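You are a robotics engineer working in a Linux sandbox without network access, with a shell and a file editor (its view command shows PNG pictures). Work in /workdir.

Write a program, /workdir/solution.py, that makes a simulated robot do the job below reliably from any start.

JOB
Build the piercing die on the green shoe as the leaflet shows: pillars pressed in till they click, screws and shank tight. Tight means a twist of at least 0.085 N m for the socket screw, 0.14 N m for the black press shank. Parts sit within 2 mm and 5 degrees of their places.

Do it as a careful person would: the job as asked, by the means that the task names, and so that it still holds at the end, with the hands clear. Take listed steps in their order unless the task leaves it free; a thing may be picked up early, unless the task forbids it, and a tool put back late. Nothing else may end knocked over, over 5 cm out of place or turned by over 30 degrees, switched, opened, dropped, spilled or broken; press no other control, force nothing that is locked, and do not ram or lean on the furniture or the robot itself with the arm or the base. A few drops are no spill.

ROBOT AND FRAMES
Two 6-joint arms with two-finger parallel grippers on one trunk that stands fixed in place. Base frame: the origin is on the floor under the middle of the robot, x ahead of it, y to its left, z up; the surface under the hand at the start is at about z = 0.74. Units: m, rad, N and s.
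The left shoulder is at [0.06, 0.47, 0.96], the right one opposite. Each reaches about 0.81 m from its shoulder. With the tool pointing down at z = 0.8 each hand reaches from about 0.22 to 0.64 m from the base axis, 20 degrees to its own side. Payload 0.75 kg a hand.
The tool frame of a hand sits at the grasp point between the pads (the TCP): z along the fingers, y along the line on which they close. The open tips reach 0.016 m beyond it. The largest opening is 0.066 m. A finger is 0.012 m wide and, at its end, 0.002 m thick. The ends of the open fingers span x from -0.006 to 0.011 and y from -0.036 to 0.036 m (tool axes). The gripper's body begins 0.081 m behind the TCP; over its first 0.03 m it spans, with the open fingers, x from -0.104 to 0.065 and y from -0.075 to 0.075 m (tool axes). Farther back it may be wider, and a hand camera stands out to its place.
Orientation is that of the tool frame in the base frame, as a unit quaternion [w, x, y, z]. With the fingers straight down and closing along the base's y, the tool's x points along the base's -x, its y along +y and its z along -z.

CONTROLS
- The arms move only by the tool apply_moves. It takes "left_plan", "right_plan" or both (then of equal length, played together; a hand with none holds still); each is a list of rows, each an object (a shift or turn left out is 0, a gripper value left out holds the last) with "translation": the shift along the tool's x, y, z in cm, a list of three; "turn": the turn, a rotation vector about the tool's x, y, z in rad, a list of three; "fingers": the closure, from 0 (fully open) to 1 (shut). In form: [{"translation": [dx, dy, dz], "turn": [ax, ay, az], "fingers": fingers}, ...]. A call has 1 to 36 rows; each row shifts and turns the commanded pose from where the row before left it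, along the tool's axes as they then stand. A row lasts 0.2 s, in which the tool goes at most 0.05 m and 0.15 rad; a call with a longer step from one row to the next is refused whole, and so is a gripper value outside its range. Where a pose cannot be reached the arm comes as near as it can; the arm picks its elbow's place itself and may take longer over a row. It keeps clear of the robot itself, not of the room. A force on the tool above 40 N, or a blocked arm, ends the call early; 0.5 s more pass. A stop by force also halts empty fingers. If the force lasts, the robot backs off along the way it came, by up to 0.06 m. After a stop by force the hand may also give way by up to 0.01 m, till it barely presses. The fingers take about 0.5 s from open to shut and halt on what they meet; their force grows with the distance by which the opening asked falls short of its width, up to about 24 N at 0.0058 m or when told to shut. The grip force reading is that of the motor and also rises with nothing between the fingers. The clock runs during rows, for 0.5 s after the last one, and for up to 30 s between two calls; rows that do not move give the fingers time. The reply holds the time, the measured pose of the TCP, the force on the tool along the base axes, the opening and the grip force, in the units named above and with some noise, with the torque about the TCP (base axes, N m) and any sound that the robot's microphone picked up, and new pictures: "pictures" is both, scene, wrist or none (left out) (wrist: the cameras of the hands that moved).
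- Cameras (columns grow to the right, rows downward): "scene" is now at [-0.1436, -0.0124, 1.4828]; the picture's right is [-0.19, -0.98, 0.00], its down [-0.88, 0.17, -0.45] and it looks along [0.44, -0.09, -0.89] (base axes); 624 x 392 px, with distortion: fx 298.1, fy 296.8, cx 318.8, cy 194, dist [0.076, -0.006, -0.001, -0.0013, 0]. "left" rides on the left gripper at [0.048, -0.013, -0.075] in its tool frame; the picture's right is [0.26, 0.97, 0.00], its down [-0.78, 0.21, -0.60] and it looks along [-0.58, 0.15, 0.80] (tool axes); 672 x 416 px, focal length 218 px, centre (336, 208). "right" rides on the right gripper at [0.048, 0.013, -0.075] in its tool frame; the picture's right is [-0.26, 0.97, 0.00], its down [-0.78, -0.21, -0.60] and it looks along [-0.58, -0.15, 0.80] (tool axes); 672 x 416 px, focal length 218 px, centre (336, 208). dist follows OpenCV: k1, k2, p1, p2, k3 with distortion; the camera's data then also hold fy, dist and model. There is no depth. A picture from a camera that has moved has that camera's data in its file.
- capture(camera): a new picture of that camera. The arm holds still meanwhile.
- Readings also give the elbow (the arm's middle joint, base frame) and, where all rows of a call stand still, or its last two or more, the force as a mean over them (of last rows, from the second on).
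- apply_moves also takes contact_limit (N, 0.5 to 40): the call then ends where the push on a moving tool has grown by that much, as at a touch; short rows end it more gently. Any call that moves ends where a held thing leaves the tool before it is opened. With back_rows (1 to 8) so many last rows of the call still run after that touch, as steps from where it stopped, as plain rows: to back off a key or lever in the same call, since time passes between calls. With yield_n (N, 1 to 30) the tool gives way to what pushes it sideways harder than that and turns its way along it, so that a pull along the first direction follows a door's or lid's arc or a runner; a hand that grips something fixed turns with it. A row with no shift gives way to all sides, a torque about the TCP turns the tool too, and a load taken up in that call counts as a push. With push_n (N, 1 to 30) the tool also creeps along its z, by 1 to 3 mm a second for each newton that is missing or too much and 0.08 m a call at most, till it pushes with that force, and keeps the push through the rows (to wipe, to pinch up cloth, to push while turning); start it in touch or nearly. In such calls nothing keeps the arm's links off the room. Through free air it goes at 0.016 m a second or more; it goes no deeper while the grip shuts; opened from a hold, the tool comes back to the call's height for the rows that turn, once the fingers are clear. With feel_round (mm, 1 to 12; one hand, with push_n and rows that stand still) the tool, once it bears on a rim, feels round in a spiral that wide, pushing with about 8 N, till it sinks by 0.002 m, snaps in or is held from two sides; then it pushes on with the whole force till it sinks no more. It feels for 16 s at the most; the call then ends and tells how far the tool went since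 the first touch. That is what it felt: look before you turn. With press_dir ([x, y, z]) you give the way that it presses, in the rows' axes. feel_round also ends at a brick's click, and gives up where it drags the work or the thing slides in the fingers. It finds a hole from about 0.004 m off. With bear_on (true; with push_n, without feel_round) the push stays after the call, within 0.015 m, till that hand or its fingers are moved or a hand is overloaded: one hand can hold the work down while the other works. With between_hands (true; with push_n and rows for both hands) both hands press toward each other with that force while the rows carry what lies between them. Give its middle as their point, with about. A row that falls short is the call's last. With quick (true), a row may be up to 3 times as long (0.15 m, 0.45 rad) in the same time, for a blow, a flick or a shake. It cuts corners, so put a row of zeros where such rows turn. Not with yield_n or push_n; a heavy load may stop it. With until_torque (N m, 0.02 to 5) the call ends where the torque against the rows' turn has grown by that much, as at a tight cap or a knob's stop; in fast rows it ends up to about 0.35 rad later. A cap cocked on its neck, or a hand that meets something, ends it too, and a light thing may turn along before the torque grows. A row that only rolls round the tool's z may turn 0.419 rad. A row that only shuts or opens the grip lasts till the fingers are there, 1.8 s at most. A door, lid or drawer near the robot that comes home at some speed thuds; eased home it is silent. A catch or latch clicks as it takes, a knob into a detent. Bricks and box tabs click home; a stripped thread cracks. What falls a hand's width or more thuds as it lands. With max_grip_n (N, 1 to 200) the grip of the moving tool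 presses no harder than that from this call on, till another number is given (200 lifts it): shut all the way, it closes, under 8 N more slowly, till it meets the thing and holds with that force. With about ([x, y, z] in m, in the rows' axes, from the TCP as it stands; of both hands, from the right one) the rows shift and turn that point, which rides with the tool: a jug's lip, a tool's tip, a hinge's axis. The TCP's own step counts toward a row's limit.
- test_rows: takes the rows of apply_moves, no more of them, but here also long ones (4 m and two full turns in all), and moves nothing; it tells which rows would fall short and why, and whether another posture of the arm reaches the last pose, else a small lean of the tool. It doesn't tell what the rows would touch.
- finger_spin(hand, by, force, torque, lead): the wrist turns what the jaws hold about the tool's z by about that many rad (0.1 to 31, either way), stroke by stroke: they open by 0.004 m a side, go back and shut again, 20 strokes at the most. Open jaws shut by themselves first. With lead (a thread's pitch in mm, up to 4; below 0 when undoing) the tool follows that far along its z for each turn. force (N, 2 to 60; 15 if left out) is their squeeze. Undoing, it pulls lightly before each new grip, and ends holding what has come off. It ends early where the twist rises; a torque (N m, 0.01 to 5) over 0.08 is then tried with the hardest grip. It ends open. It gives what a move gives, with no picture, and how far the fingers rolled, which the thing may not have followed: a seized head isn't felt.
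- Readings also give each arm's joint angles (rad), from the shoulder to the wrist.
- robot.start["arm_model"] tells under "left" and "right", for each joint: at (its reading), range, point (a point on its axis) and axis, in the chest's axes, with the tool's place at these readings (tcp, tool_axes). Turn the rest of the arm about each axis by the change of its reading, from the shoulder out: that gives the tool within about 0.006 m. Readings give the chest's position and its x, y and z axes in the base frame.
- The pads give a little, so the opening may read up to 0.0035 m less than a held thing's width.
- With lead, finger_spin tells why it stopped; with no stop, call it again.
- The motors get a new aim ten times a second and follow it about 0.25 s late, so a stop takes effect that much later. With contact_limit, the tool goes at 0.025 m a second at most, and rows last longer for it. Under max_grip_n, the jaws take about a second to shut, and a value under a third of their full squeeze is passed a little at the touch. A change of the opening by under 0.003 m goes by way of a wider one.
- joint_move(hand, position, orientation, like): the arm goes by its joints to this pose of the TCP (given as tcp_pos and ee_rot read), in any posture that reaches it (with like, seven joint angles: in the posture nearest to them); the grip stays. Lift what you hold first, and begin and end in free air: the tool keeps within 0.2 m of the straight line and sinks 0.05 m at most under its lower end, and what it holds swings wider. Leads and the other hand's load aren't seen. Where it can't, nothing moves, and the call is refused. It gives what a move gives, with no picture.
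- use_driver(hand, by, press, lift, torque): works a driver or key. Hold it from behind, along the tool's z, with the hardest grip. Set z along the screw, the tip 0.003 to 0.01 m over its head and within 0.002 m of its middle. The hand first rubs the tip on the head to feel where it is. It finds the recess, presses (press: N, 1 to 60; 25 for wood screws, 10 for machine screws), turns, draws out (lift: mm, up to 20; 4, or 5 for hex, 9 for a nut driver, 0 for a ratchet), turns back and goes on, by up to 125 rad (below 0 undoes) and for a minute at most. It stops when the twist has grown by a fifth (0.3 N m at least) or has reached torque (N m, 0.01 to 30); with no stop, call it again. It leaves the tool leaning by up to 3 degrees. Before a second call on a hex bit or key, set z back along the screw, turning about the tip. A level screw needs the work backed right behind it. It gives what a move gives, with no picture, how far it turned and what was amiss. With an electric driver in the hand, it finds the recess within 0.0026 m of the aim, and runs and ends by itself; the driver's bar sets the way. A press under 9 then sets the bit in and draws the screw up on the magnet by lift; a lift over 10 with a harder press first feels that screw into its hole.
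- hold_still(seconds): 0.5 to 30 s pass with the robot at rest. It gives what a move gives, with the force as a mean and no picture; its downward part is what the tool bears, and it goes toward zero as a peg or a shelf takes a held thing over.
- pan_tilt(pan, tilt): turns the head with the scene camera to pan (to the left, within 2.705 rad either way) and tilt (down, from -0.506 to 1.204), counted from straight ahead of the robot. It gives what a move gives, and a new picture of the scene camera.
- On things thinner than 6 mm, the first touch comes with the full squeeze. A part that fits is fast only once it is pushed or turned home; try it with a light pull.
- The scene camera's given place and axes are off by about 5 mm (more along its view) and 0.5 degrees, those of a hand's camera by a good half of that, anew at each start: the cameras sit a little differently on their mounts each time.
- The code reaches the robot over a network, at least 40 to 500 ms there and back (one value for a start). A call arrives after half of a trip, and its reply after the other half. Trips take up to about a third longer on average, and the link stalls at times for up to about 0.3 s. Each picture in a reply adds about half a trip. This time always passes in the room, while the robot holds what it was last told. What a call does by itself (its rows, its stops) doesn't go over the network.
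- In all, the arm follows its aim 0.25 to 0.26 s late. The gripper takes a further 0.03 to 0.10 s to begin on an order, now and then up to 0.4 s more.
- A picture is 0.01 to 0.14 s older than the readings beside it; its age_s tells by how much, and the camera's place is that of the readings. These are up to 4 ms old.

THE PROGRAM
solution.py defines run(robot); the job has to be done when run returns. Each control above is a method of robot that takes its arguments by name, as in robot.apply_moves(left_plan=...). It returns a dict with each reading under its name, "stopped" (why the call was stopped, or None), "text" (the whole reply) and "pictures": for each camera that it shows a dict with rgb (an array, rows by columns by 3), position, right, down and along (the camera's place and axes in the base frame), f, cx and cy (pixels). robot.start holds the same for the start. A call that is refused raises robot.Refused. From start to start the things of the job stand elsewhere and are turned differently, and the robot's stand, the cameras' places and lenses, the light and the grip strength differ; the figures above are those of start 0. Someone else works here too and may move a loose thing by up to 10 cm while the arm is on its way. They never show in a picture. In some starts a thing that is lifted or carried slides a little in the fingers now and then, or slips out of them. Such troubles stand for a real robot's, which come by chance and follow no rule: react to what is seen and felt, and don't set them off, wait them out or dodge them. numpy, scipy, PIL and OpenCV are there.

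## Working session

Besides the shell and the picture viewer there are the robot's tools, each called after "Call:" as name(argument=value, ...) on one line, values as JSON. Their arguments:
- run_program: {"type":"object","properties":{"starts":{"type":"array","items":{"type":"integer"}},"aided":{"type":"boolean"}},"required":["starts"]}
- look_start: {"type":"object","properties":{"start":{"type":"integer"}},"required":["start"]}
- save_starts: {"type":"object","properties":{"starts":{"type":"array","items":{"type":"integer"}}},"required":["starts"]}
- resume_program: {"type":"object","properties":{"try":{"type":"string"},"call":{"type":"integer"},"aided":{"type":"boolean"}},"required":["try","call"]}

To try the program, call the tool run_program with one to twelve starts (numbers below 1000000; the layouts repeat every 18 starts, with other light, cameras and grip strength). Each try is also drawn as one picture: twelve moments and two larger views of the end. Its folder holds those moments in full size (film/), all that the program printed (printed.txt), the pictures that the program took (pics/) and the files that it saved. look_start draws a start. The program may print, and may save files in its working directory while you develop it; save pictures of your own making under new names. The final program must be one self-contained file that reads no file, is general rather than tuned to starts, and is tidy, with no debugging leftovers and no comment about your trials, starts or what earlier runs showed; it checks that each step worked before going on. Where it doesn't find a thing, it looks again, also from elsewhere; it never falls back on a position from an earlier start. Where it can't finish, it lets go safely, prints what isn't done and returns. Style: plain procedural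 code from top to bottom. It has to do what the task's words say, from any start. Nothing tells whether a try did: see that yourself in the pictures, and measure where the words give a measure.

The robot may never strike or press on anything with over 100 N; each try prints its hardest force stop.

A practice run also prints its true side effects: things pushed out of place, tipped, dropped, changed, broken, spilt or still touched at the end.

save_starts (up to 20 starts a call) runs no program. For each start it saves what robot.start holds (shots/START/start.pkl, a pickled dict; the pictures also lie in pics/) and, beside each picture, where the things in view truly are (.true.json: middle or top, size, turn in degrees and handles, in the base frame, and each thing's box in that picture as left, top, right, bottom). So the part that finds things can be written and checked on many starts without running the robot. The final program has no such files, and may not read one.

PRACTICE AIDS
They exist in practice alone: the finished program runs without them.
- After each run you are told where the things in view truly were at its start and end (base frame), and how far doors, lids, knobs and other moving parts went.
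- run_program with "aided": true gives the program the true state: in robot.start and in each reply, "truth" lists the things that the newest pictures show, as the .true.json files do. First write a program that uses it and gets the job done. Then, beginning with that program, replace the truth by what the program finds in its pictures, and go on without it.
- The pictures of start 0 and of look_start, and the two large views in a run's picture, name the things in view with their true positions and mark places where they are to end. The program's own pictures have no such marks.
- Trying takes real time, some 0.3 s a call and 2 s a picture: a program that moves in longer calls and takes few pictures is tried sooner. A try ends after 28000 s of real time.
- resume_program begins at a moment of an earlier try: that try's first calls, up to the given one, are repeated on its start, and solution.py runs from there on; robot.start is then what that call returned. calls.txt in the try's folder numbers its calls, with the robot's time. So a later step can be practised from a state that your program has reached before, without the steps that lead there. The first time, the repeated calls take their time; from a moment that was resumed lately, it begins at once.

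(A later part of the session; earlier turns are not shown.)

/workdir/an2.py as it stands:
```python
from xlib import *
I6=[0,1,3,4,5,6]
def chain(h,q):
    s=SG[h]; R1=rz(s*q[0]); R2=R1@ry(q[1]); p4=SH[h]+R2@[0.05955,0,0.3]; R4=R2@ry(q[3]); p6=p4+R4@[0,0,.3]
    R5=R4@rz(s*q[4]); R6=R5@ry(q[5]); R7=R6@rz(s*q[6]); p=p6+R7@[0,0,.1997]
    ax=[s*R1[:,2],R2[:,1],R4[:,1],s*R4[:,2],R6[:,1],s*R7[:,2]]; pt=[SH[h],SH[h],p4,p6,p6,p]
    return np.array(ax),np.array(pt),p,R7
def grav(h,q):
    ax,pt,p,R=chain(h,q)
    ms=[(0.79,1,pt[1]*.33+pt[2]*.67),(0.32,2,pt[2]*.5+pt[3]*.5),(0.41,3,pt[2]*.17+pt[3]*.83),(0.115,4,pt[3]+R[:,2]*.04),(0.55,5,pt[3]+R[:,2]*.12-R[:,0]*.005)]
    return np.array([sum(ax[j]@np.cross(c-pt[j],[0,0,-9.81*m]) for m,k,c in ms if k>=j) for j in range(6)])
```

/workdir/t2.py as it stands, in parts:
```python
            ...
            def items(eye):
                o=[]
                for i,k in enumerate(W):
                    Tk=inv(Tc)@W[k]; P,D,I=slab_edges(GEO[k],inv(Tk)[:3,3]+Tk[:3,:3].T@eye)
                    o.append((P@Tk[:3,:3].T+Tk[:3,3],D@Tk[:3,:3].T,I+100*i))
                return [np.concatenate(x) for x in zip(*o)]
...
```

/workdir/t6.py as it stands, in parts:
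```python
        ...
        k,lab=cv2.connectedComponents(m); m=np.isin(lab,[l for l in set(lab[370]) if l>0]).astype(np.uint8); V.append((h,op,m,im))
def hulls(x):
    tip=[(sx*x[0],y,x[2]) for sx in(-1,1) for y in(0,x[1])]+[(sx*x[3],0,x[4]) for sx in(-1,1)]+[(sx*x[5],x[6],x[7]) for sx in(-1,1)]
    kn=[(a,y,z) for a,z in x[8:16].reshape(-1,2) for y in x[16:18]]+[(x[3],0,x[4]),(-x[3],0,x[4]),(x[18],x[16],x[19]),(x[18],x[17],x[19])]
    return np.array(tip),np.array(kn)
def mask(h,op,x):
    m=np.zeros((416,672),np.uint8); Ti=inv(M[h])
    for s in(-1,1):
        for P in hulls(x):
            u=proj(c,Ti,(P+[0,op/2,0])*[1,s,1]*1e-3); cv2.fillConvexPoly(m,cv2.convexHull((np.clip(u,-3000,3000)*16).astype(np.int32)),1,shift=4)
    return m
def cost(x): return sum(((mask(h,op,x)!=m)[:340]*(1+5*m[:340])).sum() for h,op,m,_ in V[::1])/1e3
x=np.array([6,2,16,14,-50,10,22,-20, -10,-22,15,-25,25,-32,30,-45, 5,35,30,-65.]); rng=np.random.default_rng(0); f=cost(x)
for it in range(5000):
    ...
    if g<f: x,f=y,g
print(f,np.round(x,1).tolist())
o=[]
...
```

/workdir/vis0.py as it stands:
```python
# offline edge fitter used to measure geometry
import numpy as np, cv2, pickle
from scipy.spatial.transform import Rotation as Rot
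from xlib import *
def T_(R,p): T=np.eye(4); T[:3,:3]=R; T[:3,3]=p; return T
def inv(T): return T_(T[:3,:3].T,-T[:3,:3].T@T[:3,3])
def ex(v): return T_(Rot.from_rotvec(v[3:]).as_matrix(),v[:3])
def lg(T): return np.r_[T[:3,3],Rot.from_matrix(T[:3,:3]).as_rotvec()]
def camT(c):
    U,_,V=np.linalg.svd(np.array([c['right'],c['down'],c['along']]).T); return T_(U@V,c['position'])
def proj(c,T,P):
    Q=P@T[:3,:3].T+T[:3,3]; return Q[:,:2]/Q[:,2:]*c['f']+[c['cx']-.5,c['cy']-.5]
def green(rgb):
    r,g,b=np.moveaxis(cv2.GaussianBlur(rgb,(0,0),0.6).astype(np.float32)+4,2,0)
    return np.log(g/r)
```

View /workdir/v/m.png

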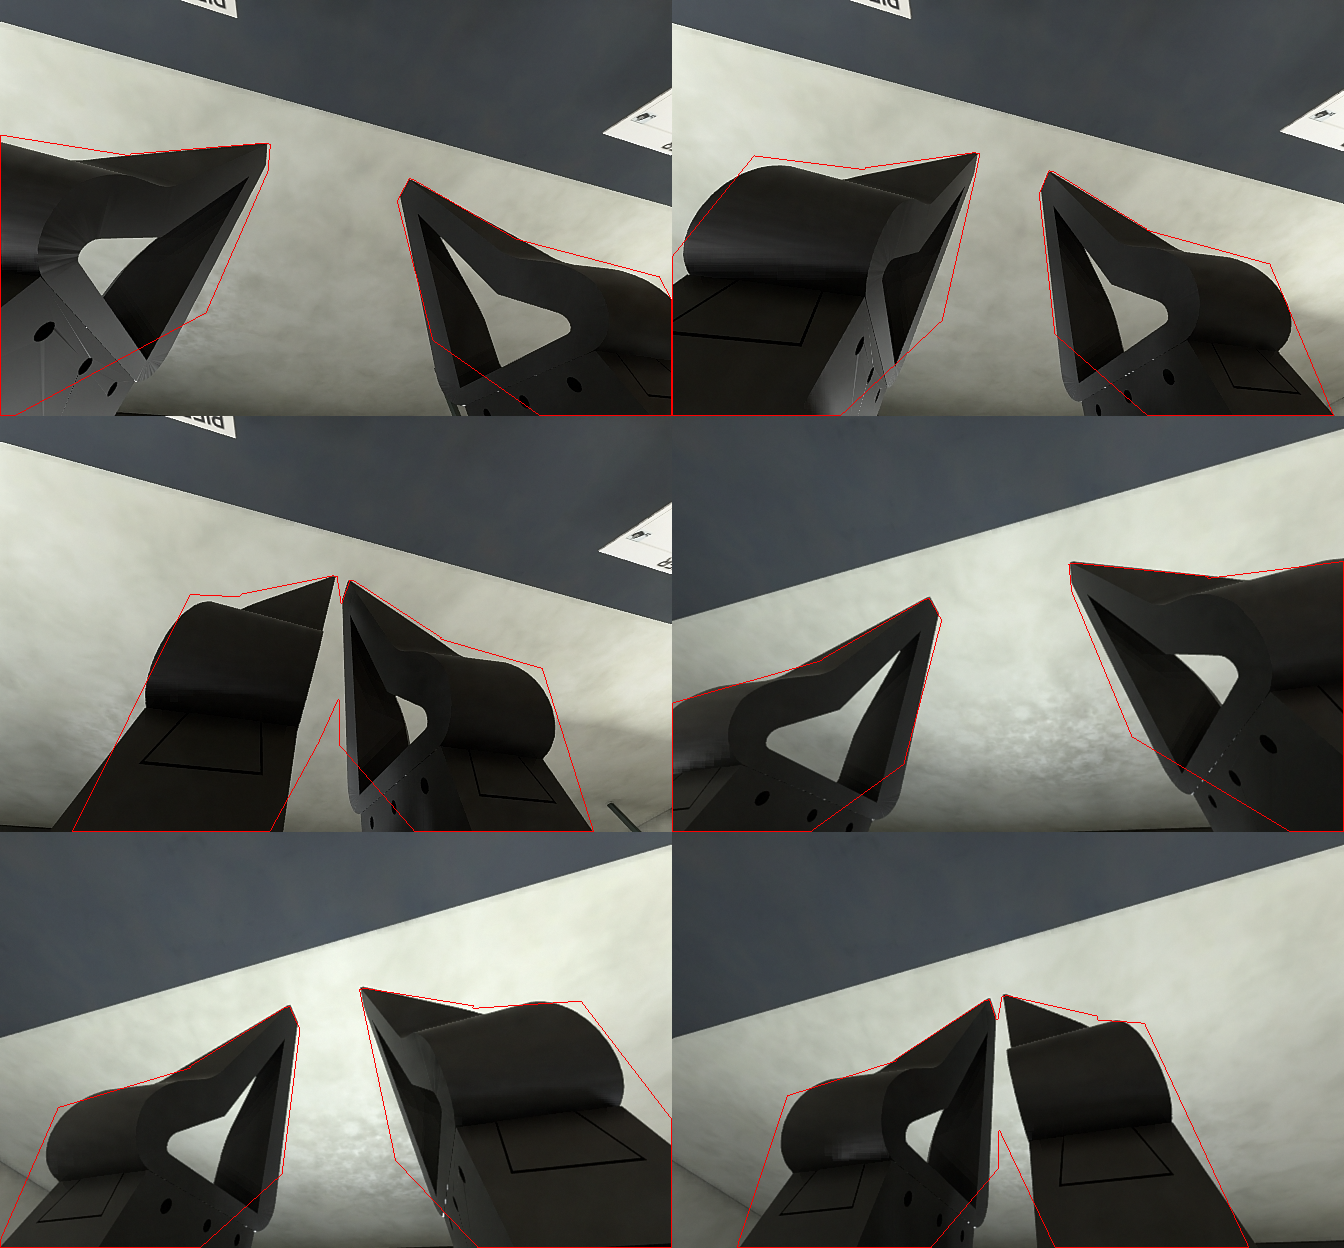

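```bash
cd /workdir; python - <<'E'
s=open('t6.py').read()
a=s.index('def hulls'); b=s.index('def mask')
s=s[:a]+"def hulls(x):\n    P=x.reshape(-1,3); return P[:6],P[4:]\n"+s[b:]
s=s.replace("[:340]*(1+5*m[:340])","[:380]*(1+5*m[:380])")
a=s.index('x=np.array([6,2'); b=s.index('print(f,')
s=s[:a]+"""x=np.array([(8,-1,15),(-1,-1,13),(8,1,15),(8,27,-14),(5,8,-22),(-20,-2,-57),(14,12,-30),(14,31,-26),(20,14,-45),(20,34,-45),(10,10,-70),(25,36,-60),(-20,25,-70)],float).ravel(); rng=np.random.default_rng(0); f=cost(x)
for it in range(14000):
    y=x+rng.normal(size=len(x))*(rng.random(len(x))<.08)*(3 if it<7000 else 1); y[[2,5,8]]=np.clip(y[[2,5,8]],11,16.5); y[2::3]=np.maximum(y[2::3],-72); g=cost(y)+.003*((y-x)**2).sum()
    if g<f: x,f=y,cost(y)
x=np.round(x); f=cost(x)
"""+s[b:]
open('t6.py','w').write(s)
E
time python t6.py
```

```text
[ 7.4851 -1.0695 14.523 ] [ 7.7879 -1.3845 13.3451] [-0.221  -2.0994 11.5985]
[ 3.4105 -1.9571 -8.7847] [-19.8653  -8.6747 -55.9444] [-17.6509   5.3506 -56.6197]
143.97 [-5.0, 0.0, 16.0, 3.0, 8.0, 14.0, 8.0, -0.0, 16.0, 11.0, 33.0, -26.0, 8.0, 4.0, -23.0, -30.0, 7.0, -53.0, 20.0, 14.0, -42.0, 7.0, 42.0, -19.0, 6.0, 9.0, -41.0, 25.0, 31.0, -44.0, 29.0, 10.0, -70.0, 22.0, 25.0, -71.0, -28.0, 31.0, -72.0]
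real	2m25.330s
user	2m23.012s
sys	0m0.215s
```

View /workdir/v/m.png

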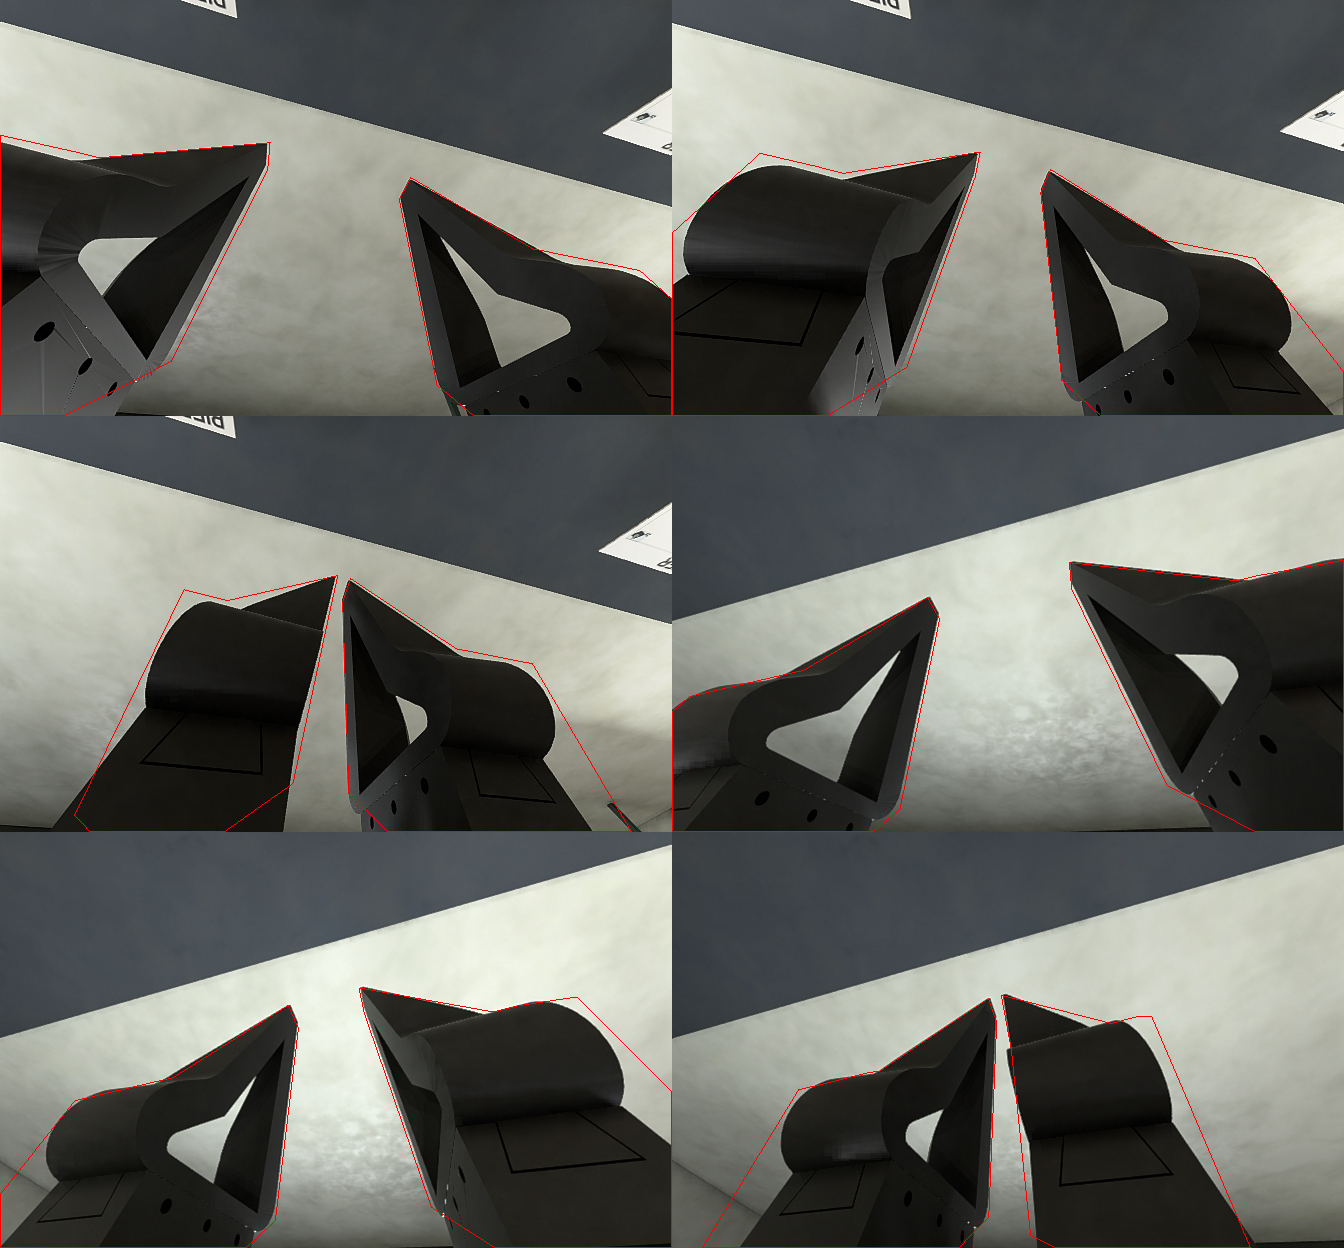

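```bash
cd /workdir
python - <<'E'
import cv2,numpy as np
t=[]
for s in range(18):
    im=cv2.imread(f'/workdir/shots/{s}/pics/000_left.png'); im=cv2.resize(im,(420,260),interpolation=cv2.INTER_AREA); cv2.putText(im,str(s),(5,250),0,.7,(0,255,255),2); t.append(im)
t+=[t[0]*0]*2
cv2.imwrite('/workdir/v/m.png',np.vstack([np.hstack(t[i*4:i*4+4]) for i in range(5)]))
E
```

```text
(no output)
```

View /workdir/v/m.png

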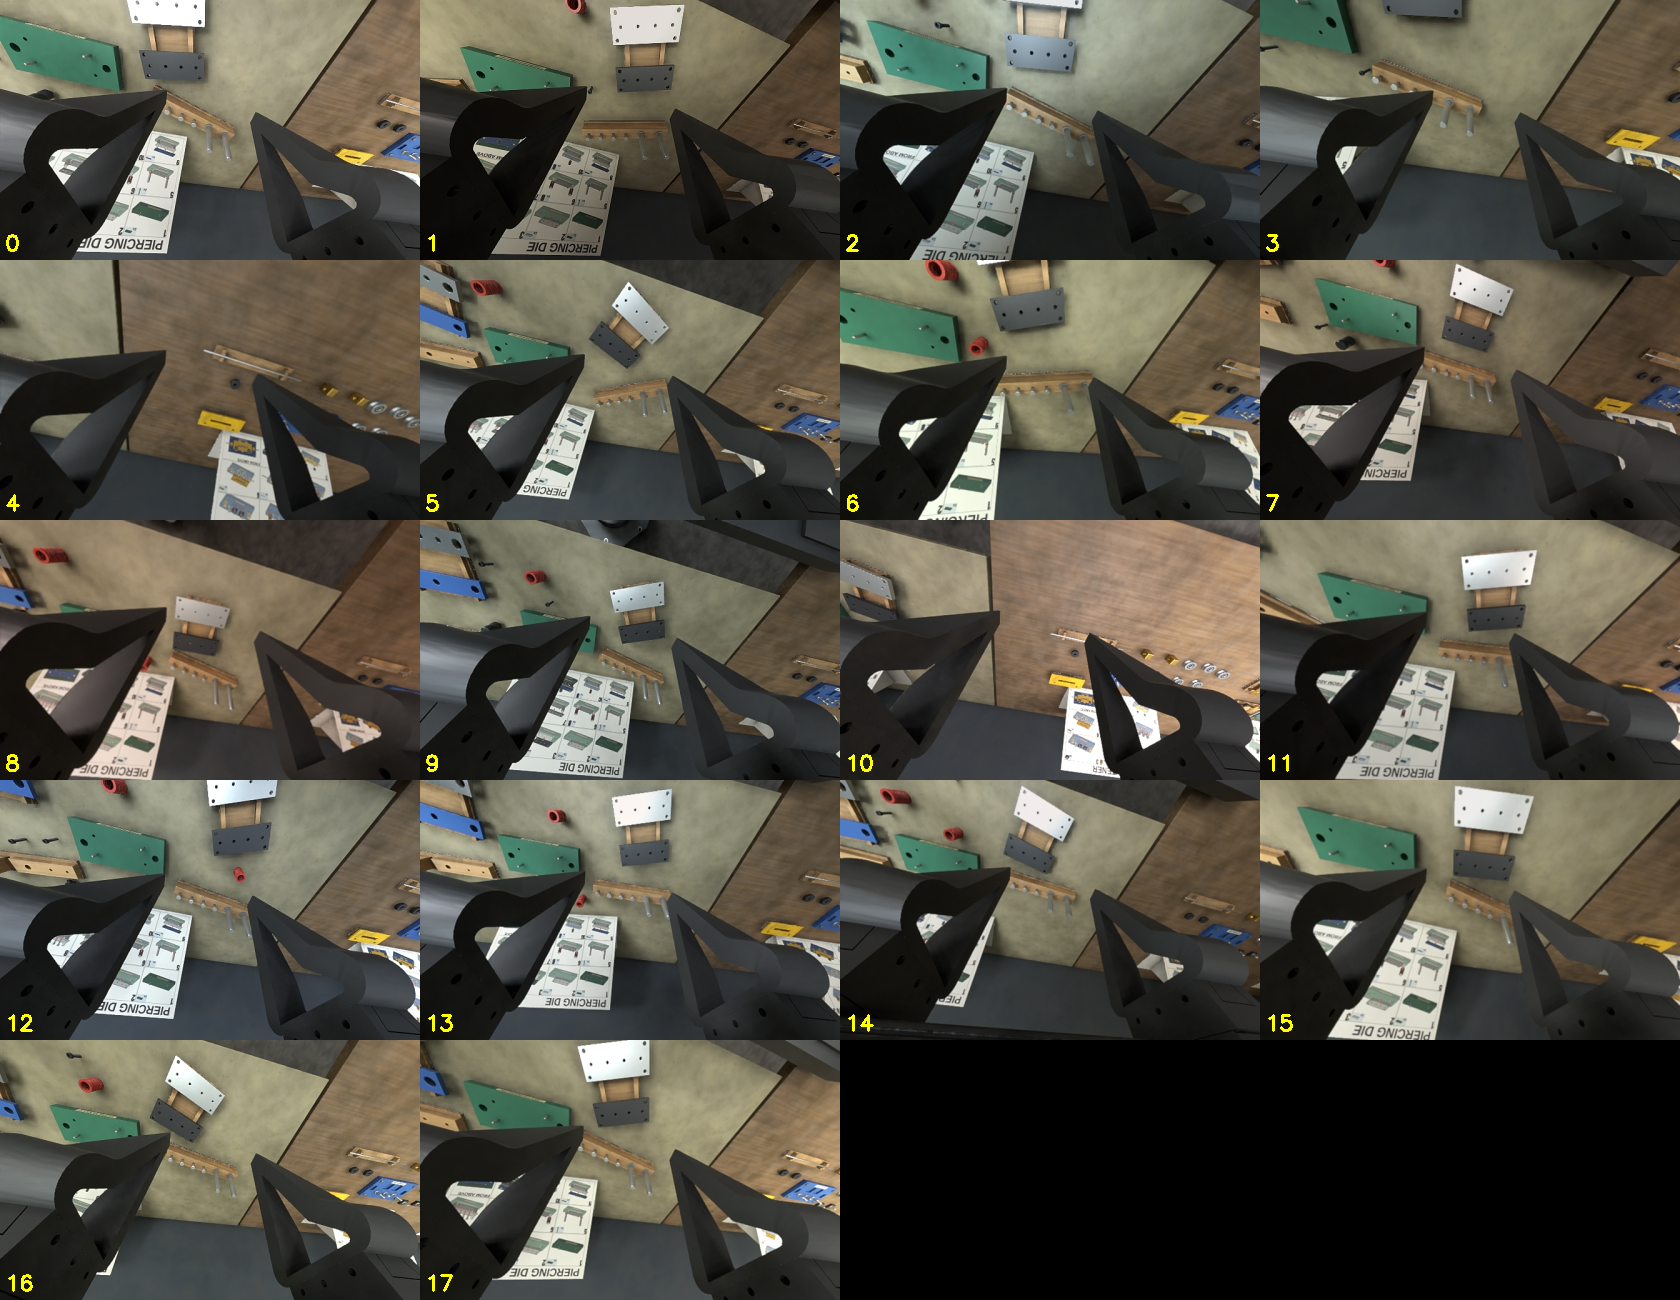

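```bash
mkdir -p /workdir/src; cd /workdir; cat > src/a_head.py <<'E'
"""Build the piercing die on the green shoe, in the order of its leaflet."""
import cv2
import numpy as np

cv2.setNumThreads(1)
MM = 1e-3
DEG = np.pi / 180
TABLE = 0.74
HANDS = ("left", "right")
SIDE = {"left": 1, "right": -1}

robot = None
arms = {}       # per hand: readings, servo lag, calibration and the part it holds
things = {}     # everything found on the table, by name


class Trouble(Exception):
    """A step did not work."""


# ---------------------------------------------------------------- poses

def pose(position=(0, 0, 0), turn=(0, 0, 0)):
    """A 4x4 pose from a position and a rotation vector."""
    T = np.eye(4)
    T[:3, :3] = cv2.Rodrigues(np.array(turn, float))[0]
    T[:3, 3] = position
    return T


def turn_of(R):
    """The rotation vector of a pose or rotation matrix, exact for small turns."""
    axis = np.array([R[2, 1] - R[1, 2], R[0, 2] - R[2, 0], R[1, 0] - R[0, 1]]) / 2
    sine = np.linalg.norm(axis)
    return axis * np.arctan2(sine, (np.trace(R[:3, :3]) - 1) / 2) / max(sine, 1e-12)


def twist(T):
    return np.r_[T[:3, 3], turn_of(T)]


def nudge(d):
    return pose(d[:3], d[3:])


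def inv(T):
    out = np.eye(4)
    out[:3, :3] = T[:3, :3].T
    out[:3, 3] = -T[:3, :3].T @ T[:3, 3]
    return out


def carry(T, points):
    return np.asarray(points) @ T[:3, :3].T + T[:3, 3]


def about_z(angle, position=(0, 0, 0)):
    c, s = np.cos(angle), np.sin(angle)
    return np.array([[c, -s, 0, position[0]], [s, c, 0, position[1]], [0, 0, 1, position[2]], [0, 0, 0, 1.0]])


def about_y(angle, position=(0, 0, 0)):
    c, s = np.cos(angle), np.sin(angle)
    return np.array([[c, 0, s, position[0]], [0, 1, 0, position[1]], [-s, 0, c, position[2]], [0, 0, 0, 1.0]])


def raised(T, height):
    return about_z(0, (0, 0, height)) @ T


def heading(T):
    return np.arctan2(T[1, 0], T[0, 0])


def tool_pose(position, yaw, lean):
    """Fingers down, leaning toward the direction yaw; with a lean above 0 the camera is underneath."""
    return about_z(yaw, position) @ about_y(np.pi - lean)


E
cat > src/b_arm.py <<'E'
# ---------------------------------------------------------------- the arms

SHOULDER = {hand: np.array([0.06, 0.47 * SIDE[hand], 0.96]) for hand in HANDS}
UPPER_ARM = np.array([0.05955, 0, 0.3])
FOREARM, HAND_LENGTH = 0.3, 0.1997
REACH = 0.596
JOINT_LOW = np.array([-2.9, -1.7, 0.1, -2.2, 0.25, -2.9])
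JOINT_HIGH = np.array([2.9, 1.15, 3.0, 2.2, 2.1, 2.9])
OPEN = 0.066


def forward(hand, q):
    """The tool's pose at joint angles q, and its Jacobian."""
    s = -SIDE[hand]
    base = about_z(s * q[0], SHOULDER[hand])
    upper = base @ about_y(q[1])
    fore = upper @ about_y(q[2], UPPER_ARM)
    roll = fore @ about_z(s * q[3], (0, 0, FOREARM))
    bend = roll @ about_y(q[4])
    tool = bend @ about_z(s * q[5], (0, 0, HAND_LENGTH))
    axes = np.array([s * base[:3, 2], upper[:3, 1], fore[:3, 1], s * roll[:3, 2], bend[:3, 1], s * tool[:3, 2]])
    levers = tool[:3, 3] - np.array([link[:3, 3] for link in (base, upper, fore, roll, bend, tool)])
    return tool, np.vstack([np.cross(axes, levers).T, axes.T])


def wrist_of(hand, T):
    return T[:3, 3] - HAND_LENGTH * T[:3, 2] - SHOULDER[hand]


def inverse(hand, T):
    """The joint readings at which the tool truly is at T, or as near as the arm reaches."""
    s, wrist = -SIDE[hand], wrist_of(hand, T)
    upper, kink = np.linalg.norm(UPPER_ARM), np.arctan2(UPPER_ARM[0], UPPER_ARM[2])
    far = min(np.linalg.norm(wrist), REACH + 0.004)
    elbow = np.arccos(np.clip((far ** 2 - upper ** 2 - FOREARM ** 2) / (2 * upper * FOREARM), -1, 1))
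    swing = np.arctan2(wrist[1], wrist[0])
    lift = (np.arctan2(np.hypot(*wrist[:2]), wrist[2]) - kink
            - np.arctan2(FOREARM * np.sin(elbow), upper + FOREARM * np.cos(elbow)))
    M = (about_z(swing) @ about_y(lift + elbow + kink))[:3, :3].T @ T[:3, :3]
    return np.array([s * swing, lift, elbow + kink, s * np.arctan2(M[1, 2], M[0, 2]),
                     np.arccos(np.clip(M[2, 2], -1, 1)), s * np.arctan2(M[2, 1], -M[2, 0])]) - arms[hand]["offset"]


def strain(hand, T):
    """How awkward a pose is for an arm; infinite where it cannot take it."""
    far = np.linalg.norm(wrist_of(hand, T))
    if far > REACH:
        return np.inf
    q = inverse(hand, T)
    if (q < JOINT_LOW).any() or (q > JOINT_HIGH).any():
        return np.inf
    return (max(0, far - 0.55) / 0.03) ** 2 + (max(0, 0.7 - q[4]) / 0.25) ** 2 + 0.3 * q[3] ** 2 + 0.1 * q[5] ** 2


def tool_now(hand):
    return forward(hand, arms[hand]["q"] + arms[hand]["offset"])[0]


def take_readings(reply):
    """Keep a reply's readings; the fine TCP reading sharpens the coarse joint angles."""
    for hand in HANDS:
        q = np.delete(reply[hand + "_joint angles"], 2)
        T, J = forward(hand, q)
        J = J[:3]
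        q += J.T @ np.linalg.solve(J @ J.T + 0.04 * np.eye(3) * 0.1, reply[hand + "_tcp_pos"] - T[:3, 3])
        arms[hand].update(q=q, opening=reply[hand + "_opening"])


def friction_band(hand, q):
    """Middle and half width of the band by which each joint trails its command."""
    T = forward(hand, q)[0]
    weight = 1.0 + 11.0 * np.hypot(*wrist_of(hand, T)[:2])
    held = arms[hand]["held"]
    load = things[held]["mass"] * 9.81 * np.hypot(*(T[:2, 3] - SHOULDER[hand][:2])) if held else 0.0
    middle = np.array([0, -3.6 * weight - 4.0 * load, -3.0 - 2.0 * load, 0, -1.0, 0])
    half = np.array([2.8, 9.5 + 1.5 * (weight + load), 7.0, 2.3, 3.8, 2.8])
    return middle * 1e-3, half * 1e-3


def rows_between(A, B):
    step = twist(inv(A) @ B)
    count = int(max(np.linalg.norm(step[:3]) / 0.048, np.linalg.norm(step[3:]) / 0.145)) + 1
    shifts = [pose(turn=-step[3:] * k / count)[:3, :3] @ step[:3] * 100 / count for k in range(count)]
    return [{"translation": shift.tolist(), "turn": (step[3:] / count).tolist()} for shift in shifts]


def commands_for(hand, path, relax):
    """Joint commands that lead each joint by its friction band, so that the readings follow the path."""
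    arm = arms[hand]
    middle, half = friction_band(hand, arm["q"])
    lead = np.clip((arm["lag"] - middle) / half, -1, 1)
    last, run, commands = arm["q"].copy(), np.zeros(6), []
    for q in path:
        step = np.where(abs(q - last) > 0.0006, q - last, 0)
        run = np.where(step * run < 0, step, run + step)
        lead = np.where(step != 0, np.sign(step), lead)
        last += step
        middle, half = friction_band(hand, q)
        commands.append(q + middle + lead * half)
    if relax:
        commands += [commands[-1], path[-1] + middle]
    return commands, run, middle + (not relax) * lead * half


def follow(paths, relax=False, touching=False, fingers=None, **options):
    """Move one or both arms along paths of joint readings. Returns the last reply."""
    plans, ends = {}, {}
    for hand, path in paths.items():
        commands, run, lag = commands_for(hand, path, relax)
        poses = [forward(hand, q)[0] for q in [arms[hand]["q"] + arms[hand]["lag"]] + commands]
        plans[hand] = [row for A, B in zip(poses, poses[1:]) for row in rows_between(A, B)]
        ends[hand] = commands[-1], run, lag
        if fingers is not None:
            plans[hand][0]["fingers"] = float(np.clip(1 - fingers / OPEN, 0, 1))
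    count = max(len(plan) for plan in plans.values())
    before = {hand: arms[hand]["q"] + arms[hand]["lag"] for hand in HANDS}
    for first in range(0, count, 36):
        reply = robot.apply_moves(**{hand + "_plan": (plan + [{}] * count)[first:min(first + 36, count)]
                                     for hand, plan in plans.items()}, **options)
        reply["cut"] = bool(reply["stopped"]) or "out of reach" in reply["text"]
        if reply["cut"]:
            break
    take_readings(reply)
    for hand, arm in arms.items():
        if hand not in paths:
            arm["lag"] = before[hand] - arm["q"]
        elif reply["cut"]:
            arm["lag"] = friction_band(hand, arm["q"])[0]
        else:
            command, run, lag = ends[hand]
            arm["lag"] = command - arm["q"]
            if not touching:
                arm["lag"] += np.clip(abs(run) / 0.05, 0, 0.8) * np.clip(lag - arm["lag"], -0.015, 0.015)
    return reply


def straight(hand, A, B, step=0.03):
    """Joint readings along the straight line from tool pose A to tool pose B."""
    d = twist(inv(A) @ B)
    count = int(max(np.linalg.norm(d[:3]) / step, np.linalg.norm(d[3:]) / (4 * step))) + 1
    return [inverse(hand, A @ nudge(d * k / count)) for k in range(1, count + 1)]


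def sweep(hand, first, last):
    """Joint readings along the straight line between two postures."""
    span = abs(last - first)
    count = int(max(span[:3].max() / 0.075, span[3:].max() / 0.13)) + 1
    return [first + (last - first) * k / count for k in range(1, count + 1)]


def move(hand, T, step=0.03, **options):
    return follow({hand: straight(hand, tool_now(hand), T, step)}, **options)


E
cat > build.py <<'E'
import glob,sys
parts=sorted(glob.glob('/workdir/src/[a-y]_*.py'))
s=''.join(open(p).read() for p in parts)
open('/workdir/core.py','w').write(s)
print(len(s.splitlines()),'lines')
E
python build.py; cat > t7.py <<'E'
import core as C
from core import *
np.set_printoptions(precision=2,suppress=True)
for h in HANDS: arms[h]=dict(offset=np.zeros(6),held=None)
V=[(.27,.30,1.0,0,0),(.35,.27,.93,-90,0),(.40,.28,.98,0,5),(.50,.28,.99,0,20),(.48,.10,.98,-10,25),(.45,.10,.93,-70,35),(.38,.02,.93,-90,10),(.38,.08,.97,0,12),(.33,.15,.92,20,30),(.36,.15,.93,80,0),(.29,.06,.97,0,0),(.36,.12,.92,-50,-15)]
import an2
for x,y,z,a,l in V:
    T=tool_pose((x,y,z),a*DEG,l*DEG); q=inverse('left',T); print(q,'%.3f %.2f'%(np.linalg.norm(wrist_of('left',T)),strain('left',T)),abs(forward('left',q)[0]-T).max().round(5),'g',an2.grav('left',np.insert(q,2,0))[1].round(1),(1+11*np.hypot(*wrist_of('left',T)[:2])).round(1))
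E
python t7.py
```

```text
233 lines
[ 0.6805 -0.27    2.0602 -0.      1.3513  0.6805] 0.361 0.05 0.0 g 2.9 4.0
[ 0.6037  0.0681  1.9345  0.      1.139  -0.967 ] 0.391 0.09 0.0 g 4.6 4.9
[ 0.5323  0.0821  1.7419 -0.0467  1.2426  0.5457] 0.434 0.03 0.0 g 5.0 5.1
[ 0.4725  0.2212  1.5577 -0.1798  1.0563  0.537 ] 0.471 0.04 0.0 g 5.9 5.6
[ 0.8121  0.4825  1.2123 -0.2854  1.105   0.7222] 0.529 0.08 0.0 g 7.3 6.4
[ 0.6421  0.3735  1.6234  0.5209  0.6832 -0.9109] 0.458 0.17 0.0 g 6.6 5.8
[ 0.9143  0.6393  1.0603  0.1101  1.3047 -0.6782] 0.550 0.05 0.0 g 7.8 6.8
[ 0.9507  0.4412  1.265  -0.1757  1.3163  0.9849] 0.521 0.11 0.0 g 6.9 6.3
[ 1.1092  0.2497  1.8181 -0.5947  1.0903  1.7441] 0.417 0.41 0.0 g 5.5 5.4
[ 0.8176  0.3315  1.5601 -0.      1.25    2.2139] 0.470 0.49 0.0 g 6.1 5.8
[ 1.0596  0.4057  1.307  -0.      1.4289  1.0596] 0.515 0.11 0.0 g 6.7 6.2
[ 0.8632  0.6016  1.1731 -0.0024  1.6287 -0.0093] 0.535 0.00 0.0 g 7.3 6.6
```

```bash
cd /workdir; python - <<'E'
s=open('src/b_arm.py').read()
s=s.replace("weight = 1.0 + 11.0 * np.hypot(*wrist_of(hand, T)[:2])","weight = 2.3 * np.sin(q[1] + 0.2) + 11.4 * np.hypot(*wrist_of(hand, T)[:2])")
s=s.replace("0.04 * np.eye(3) * 0.1","0.004 * np.eye(3)")
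open('src/b_arm.py','w').write(s)
E
python build.py; cat > solution.py <<'E'
import sys,pickle,time; sys.path.insert(0,'/workdir')
import core as C
from core import *
from scipy.spatial.transform import Rotation as Rot
np.set_printoptions(precision=1,suppress=True,linewidth=200)
V=[(.27,.30,1.0,0,0),(.35,.27,.93,-90,0),(.40,.28,.98,0,5),(.50,.28,.99,0,20),(.48,.10,.98,-10,25),(.45,.10,.93,-70,35),(.38,.02,.93,-90,10),(.38,.08,.97,0,12),(.33,.15,.93,20,30),(.36,.15,.93,80,0),(.29,.06,.97,0,0),(.36,.12,.93,-50,-15)]
def run(robot):
    C.robot=robot; sys.stdout=open('out.txt','w',buffering=1); views=[]
    for h in HANDS: arms[h]=dict(offset=np.zeros(6),held=None)
    park={h:tool_pose((.25,.48*SIDE[h],1.03),0,0) for h in HANDS}
    for h in sorted(HANDS,key=lambda h:-SIDE[h]*robot.start[h+'_tcp_pos'][1]):
        r=robot.joint_move(hand=h,position=park[h][:3,3].tolist(),orientation=[0,0,1,0],like=np.insert(inverse(h,park[h]),2,0).tolist())
    take_readings(r)
    for h in HANDS: arms[h]['lag']=inverse(h,park[h])-arms[h]['q']
    for h in HANDS:
        s=SIDE[h]
        for i,(x,y,z,a,l) in enumerate(V):
            T=tool_pose((x,y*s,z),a*DEG*s,l*DEG); qd=inverse(h,T)
            r=follow({h:sweep(h,arms[h]['q'],qd)},relax=True,pictures='wrist')
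            print(h,r['time_s'],r['cut'],(arms[h]['q']-qd)*1e3,(tool_now(h)-T)[:3,3]*1e3)
            p=r['pictures'][h]; views.append(dict(hand=h,q=arms[h]['q'].copy(),opening=arms[h]['opening'],rgb=p['rgb'],cam={k:v for k,v in p.items() if k!='rgb'},r={k:v for k,v in r.items() if k!='pictures'}))
            if i in(2,7,10):
                T=T@pose((.004,-.003,.012)); qd=inverse(h,T)
                for k in range(3):
                    r=follow({h:[qd]},relax=True); print('   fix',(arms[h]['q']-qd)*1e3,(tool_now(h)-T)[:3,3]*1e3)
        follow({h:sweep(h,arms[h]['q'],inverse(h,park[h]))})
    pickle.dump(views,open('views.pkl','wb'))
E
```

```text
233 lines
```

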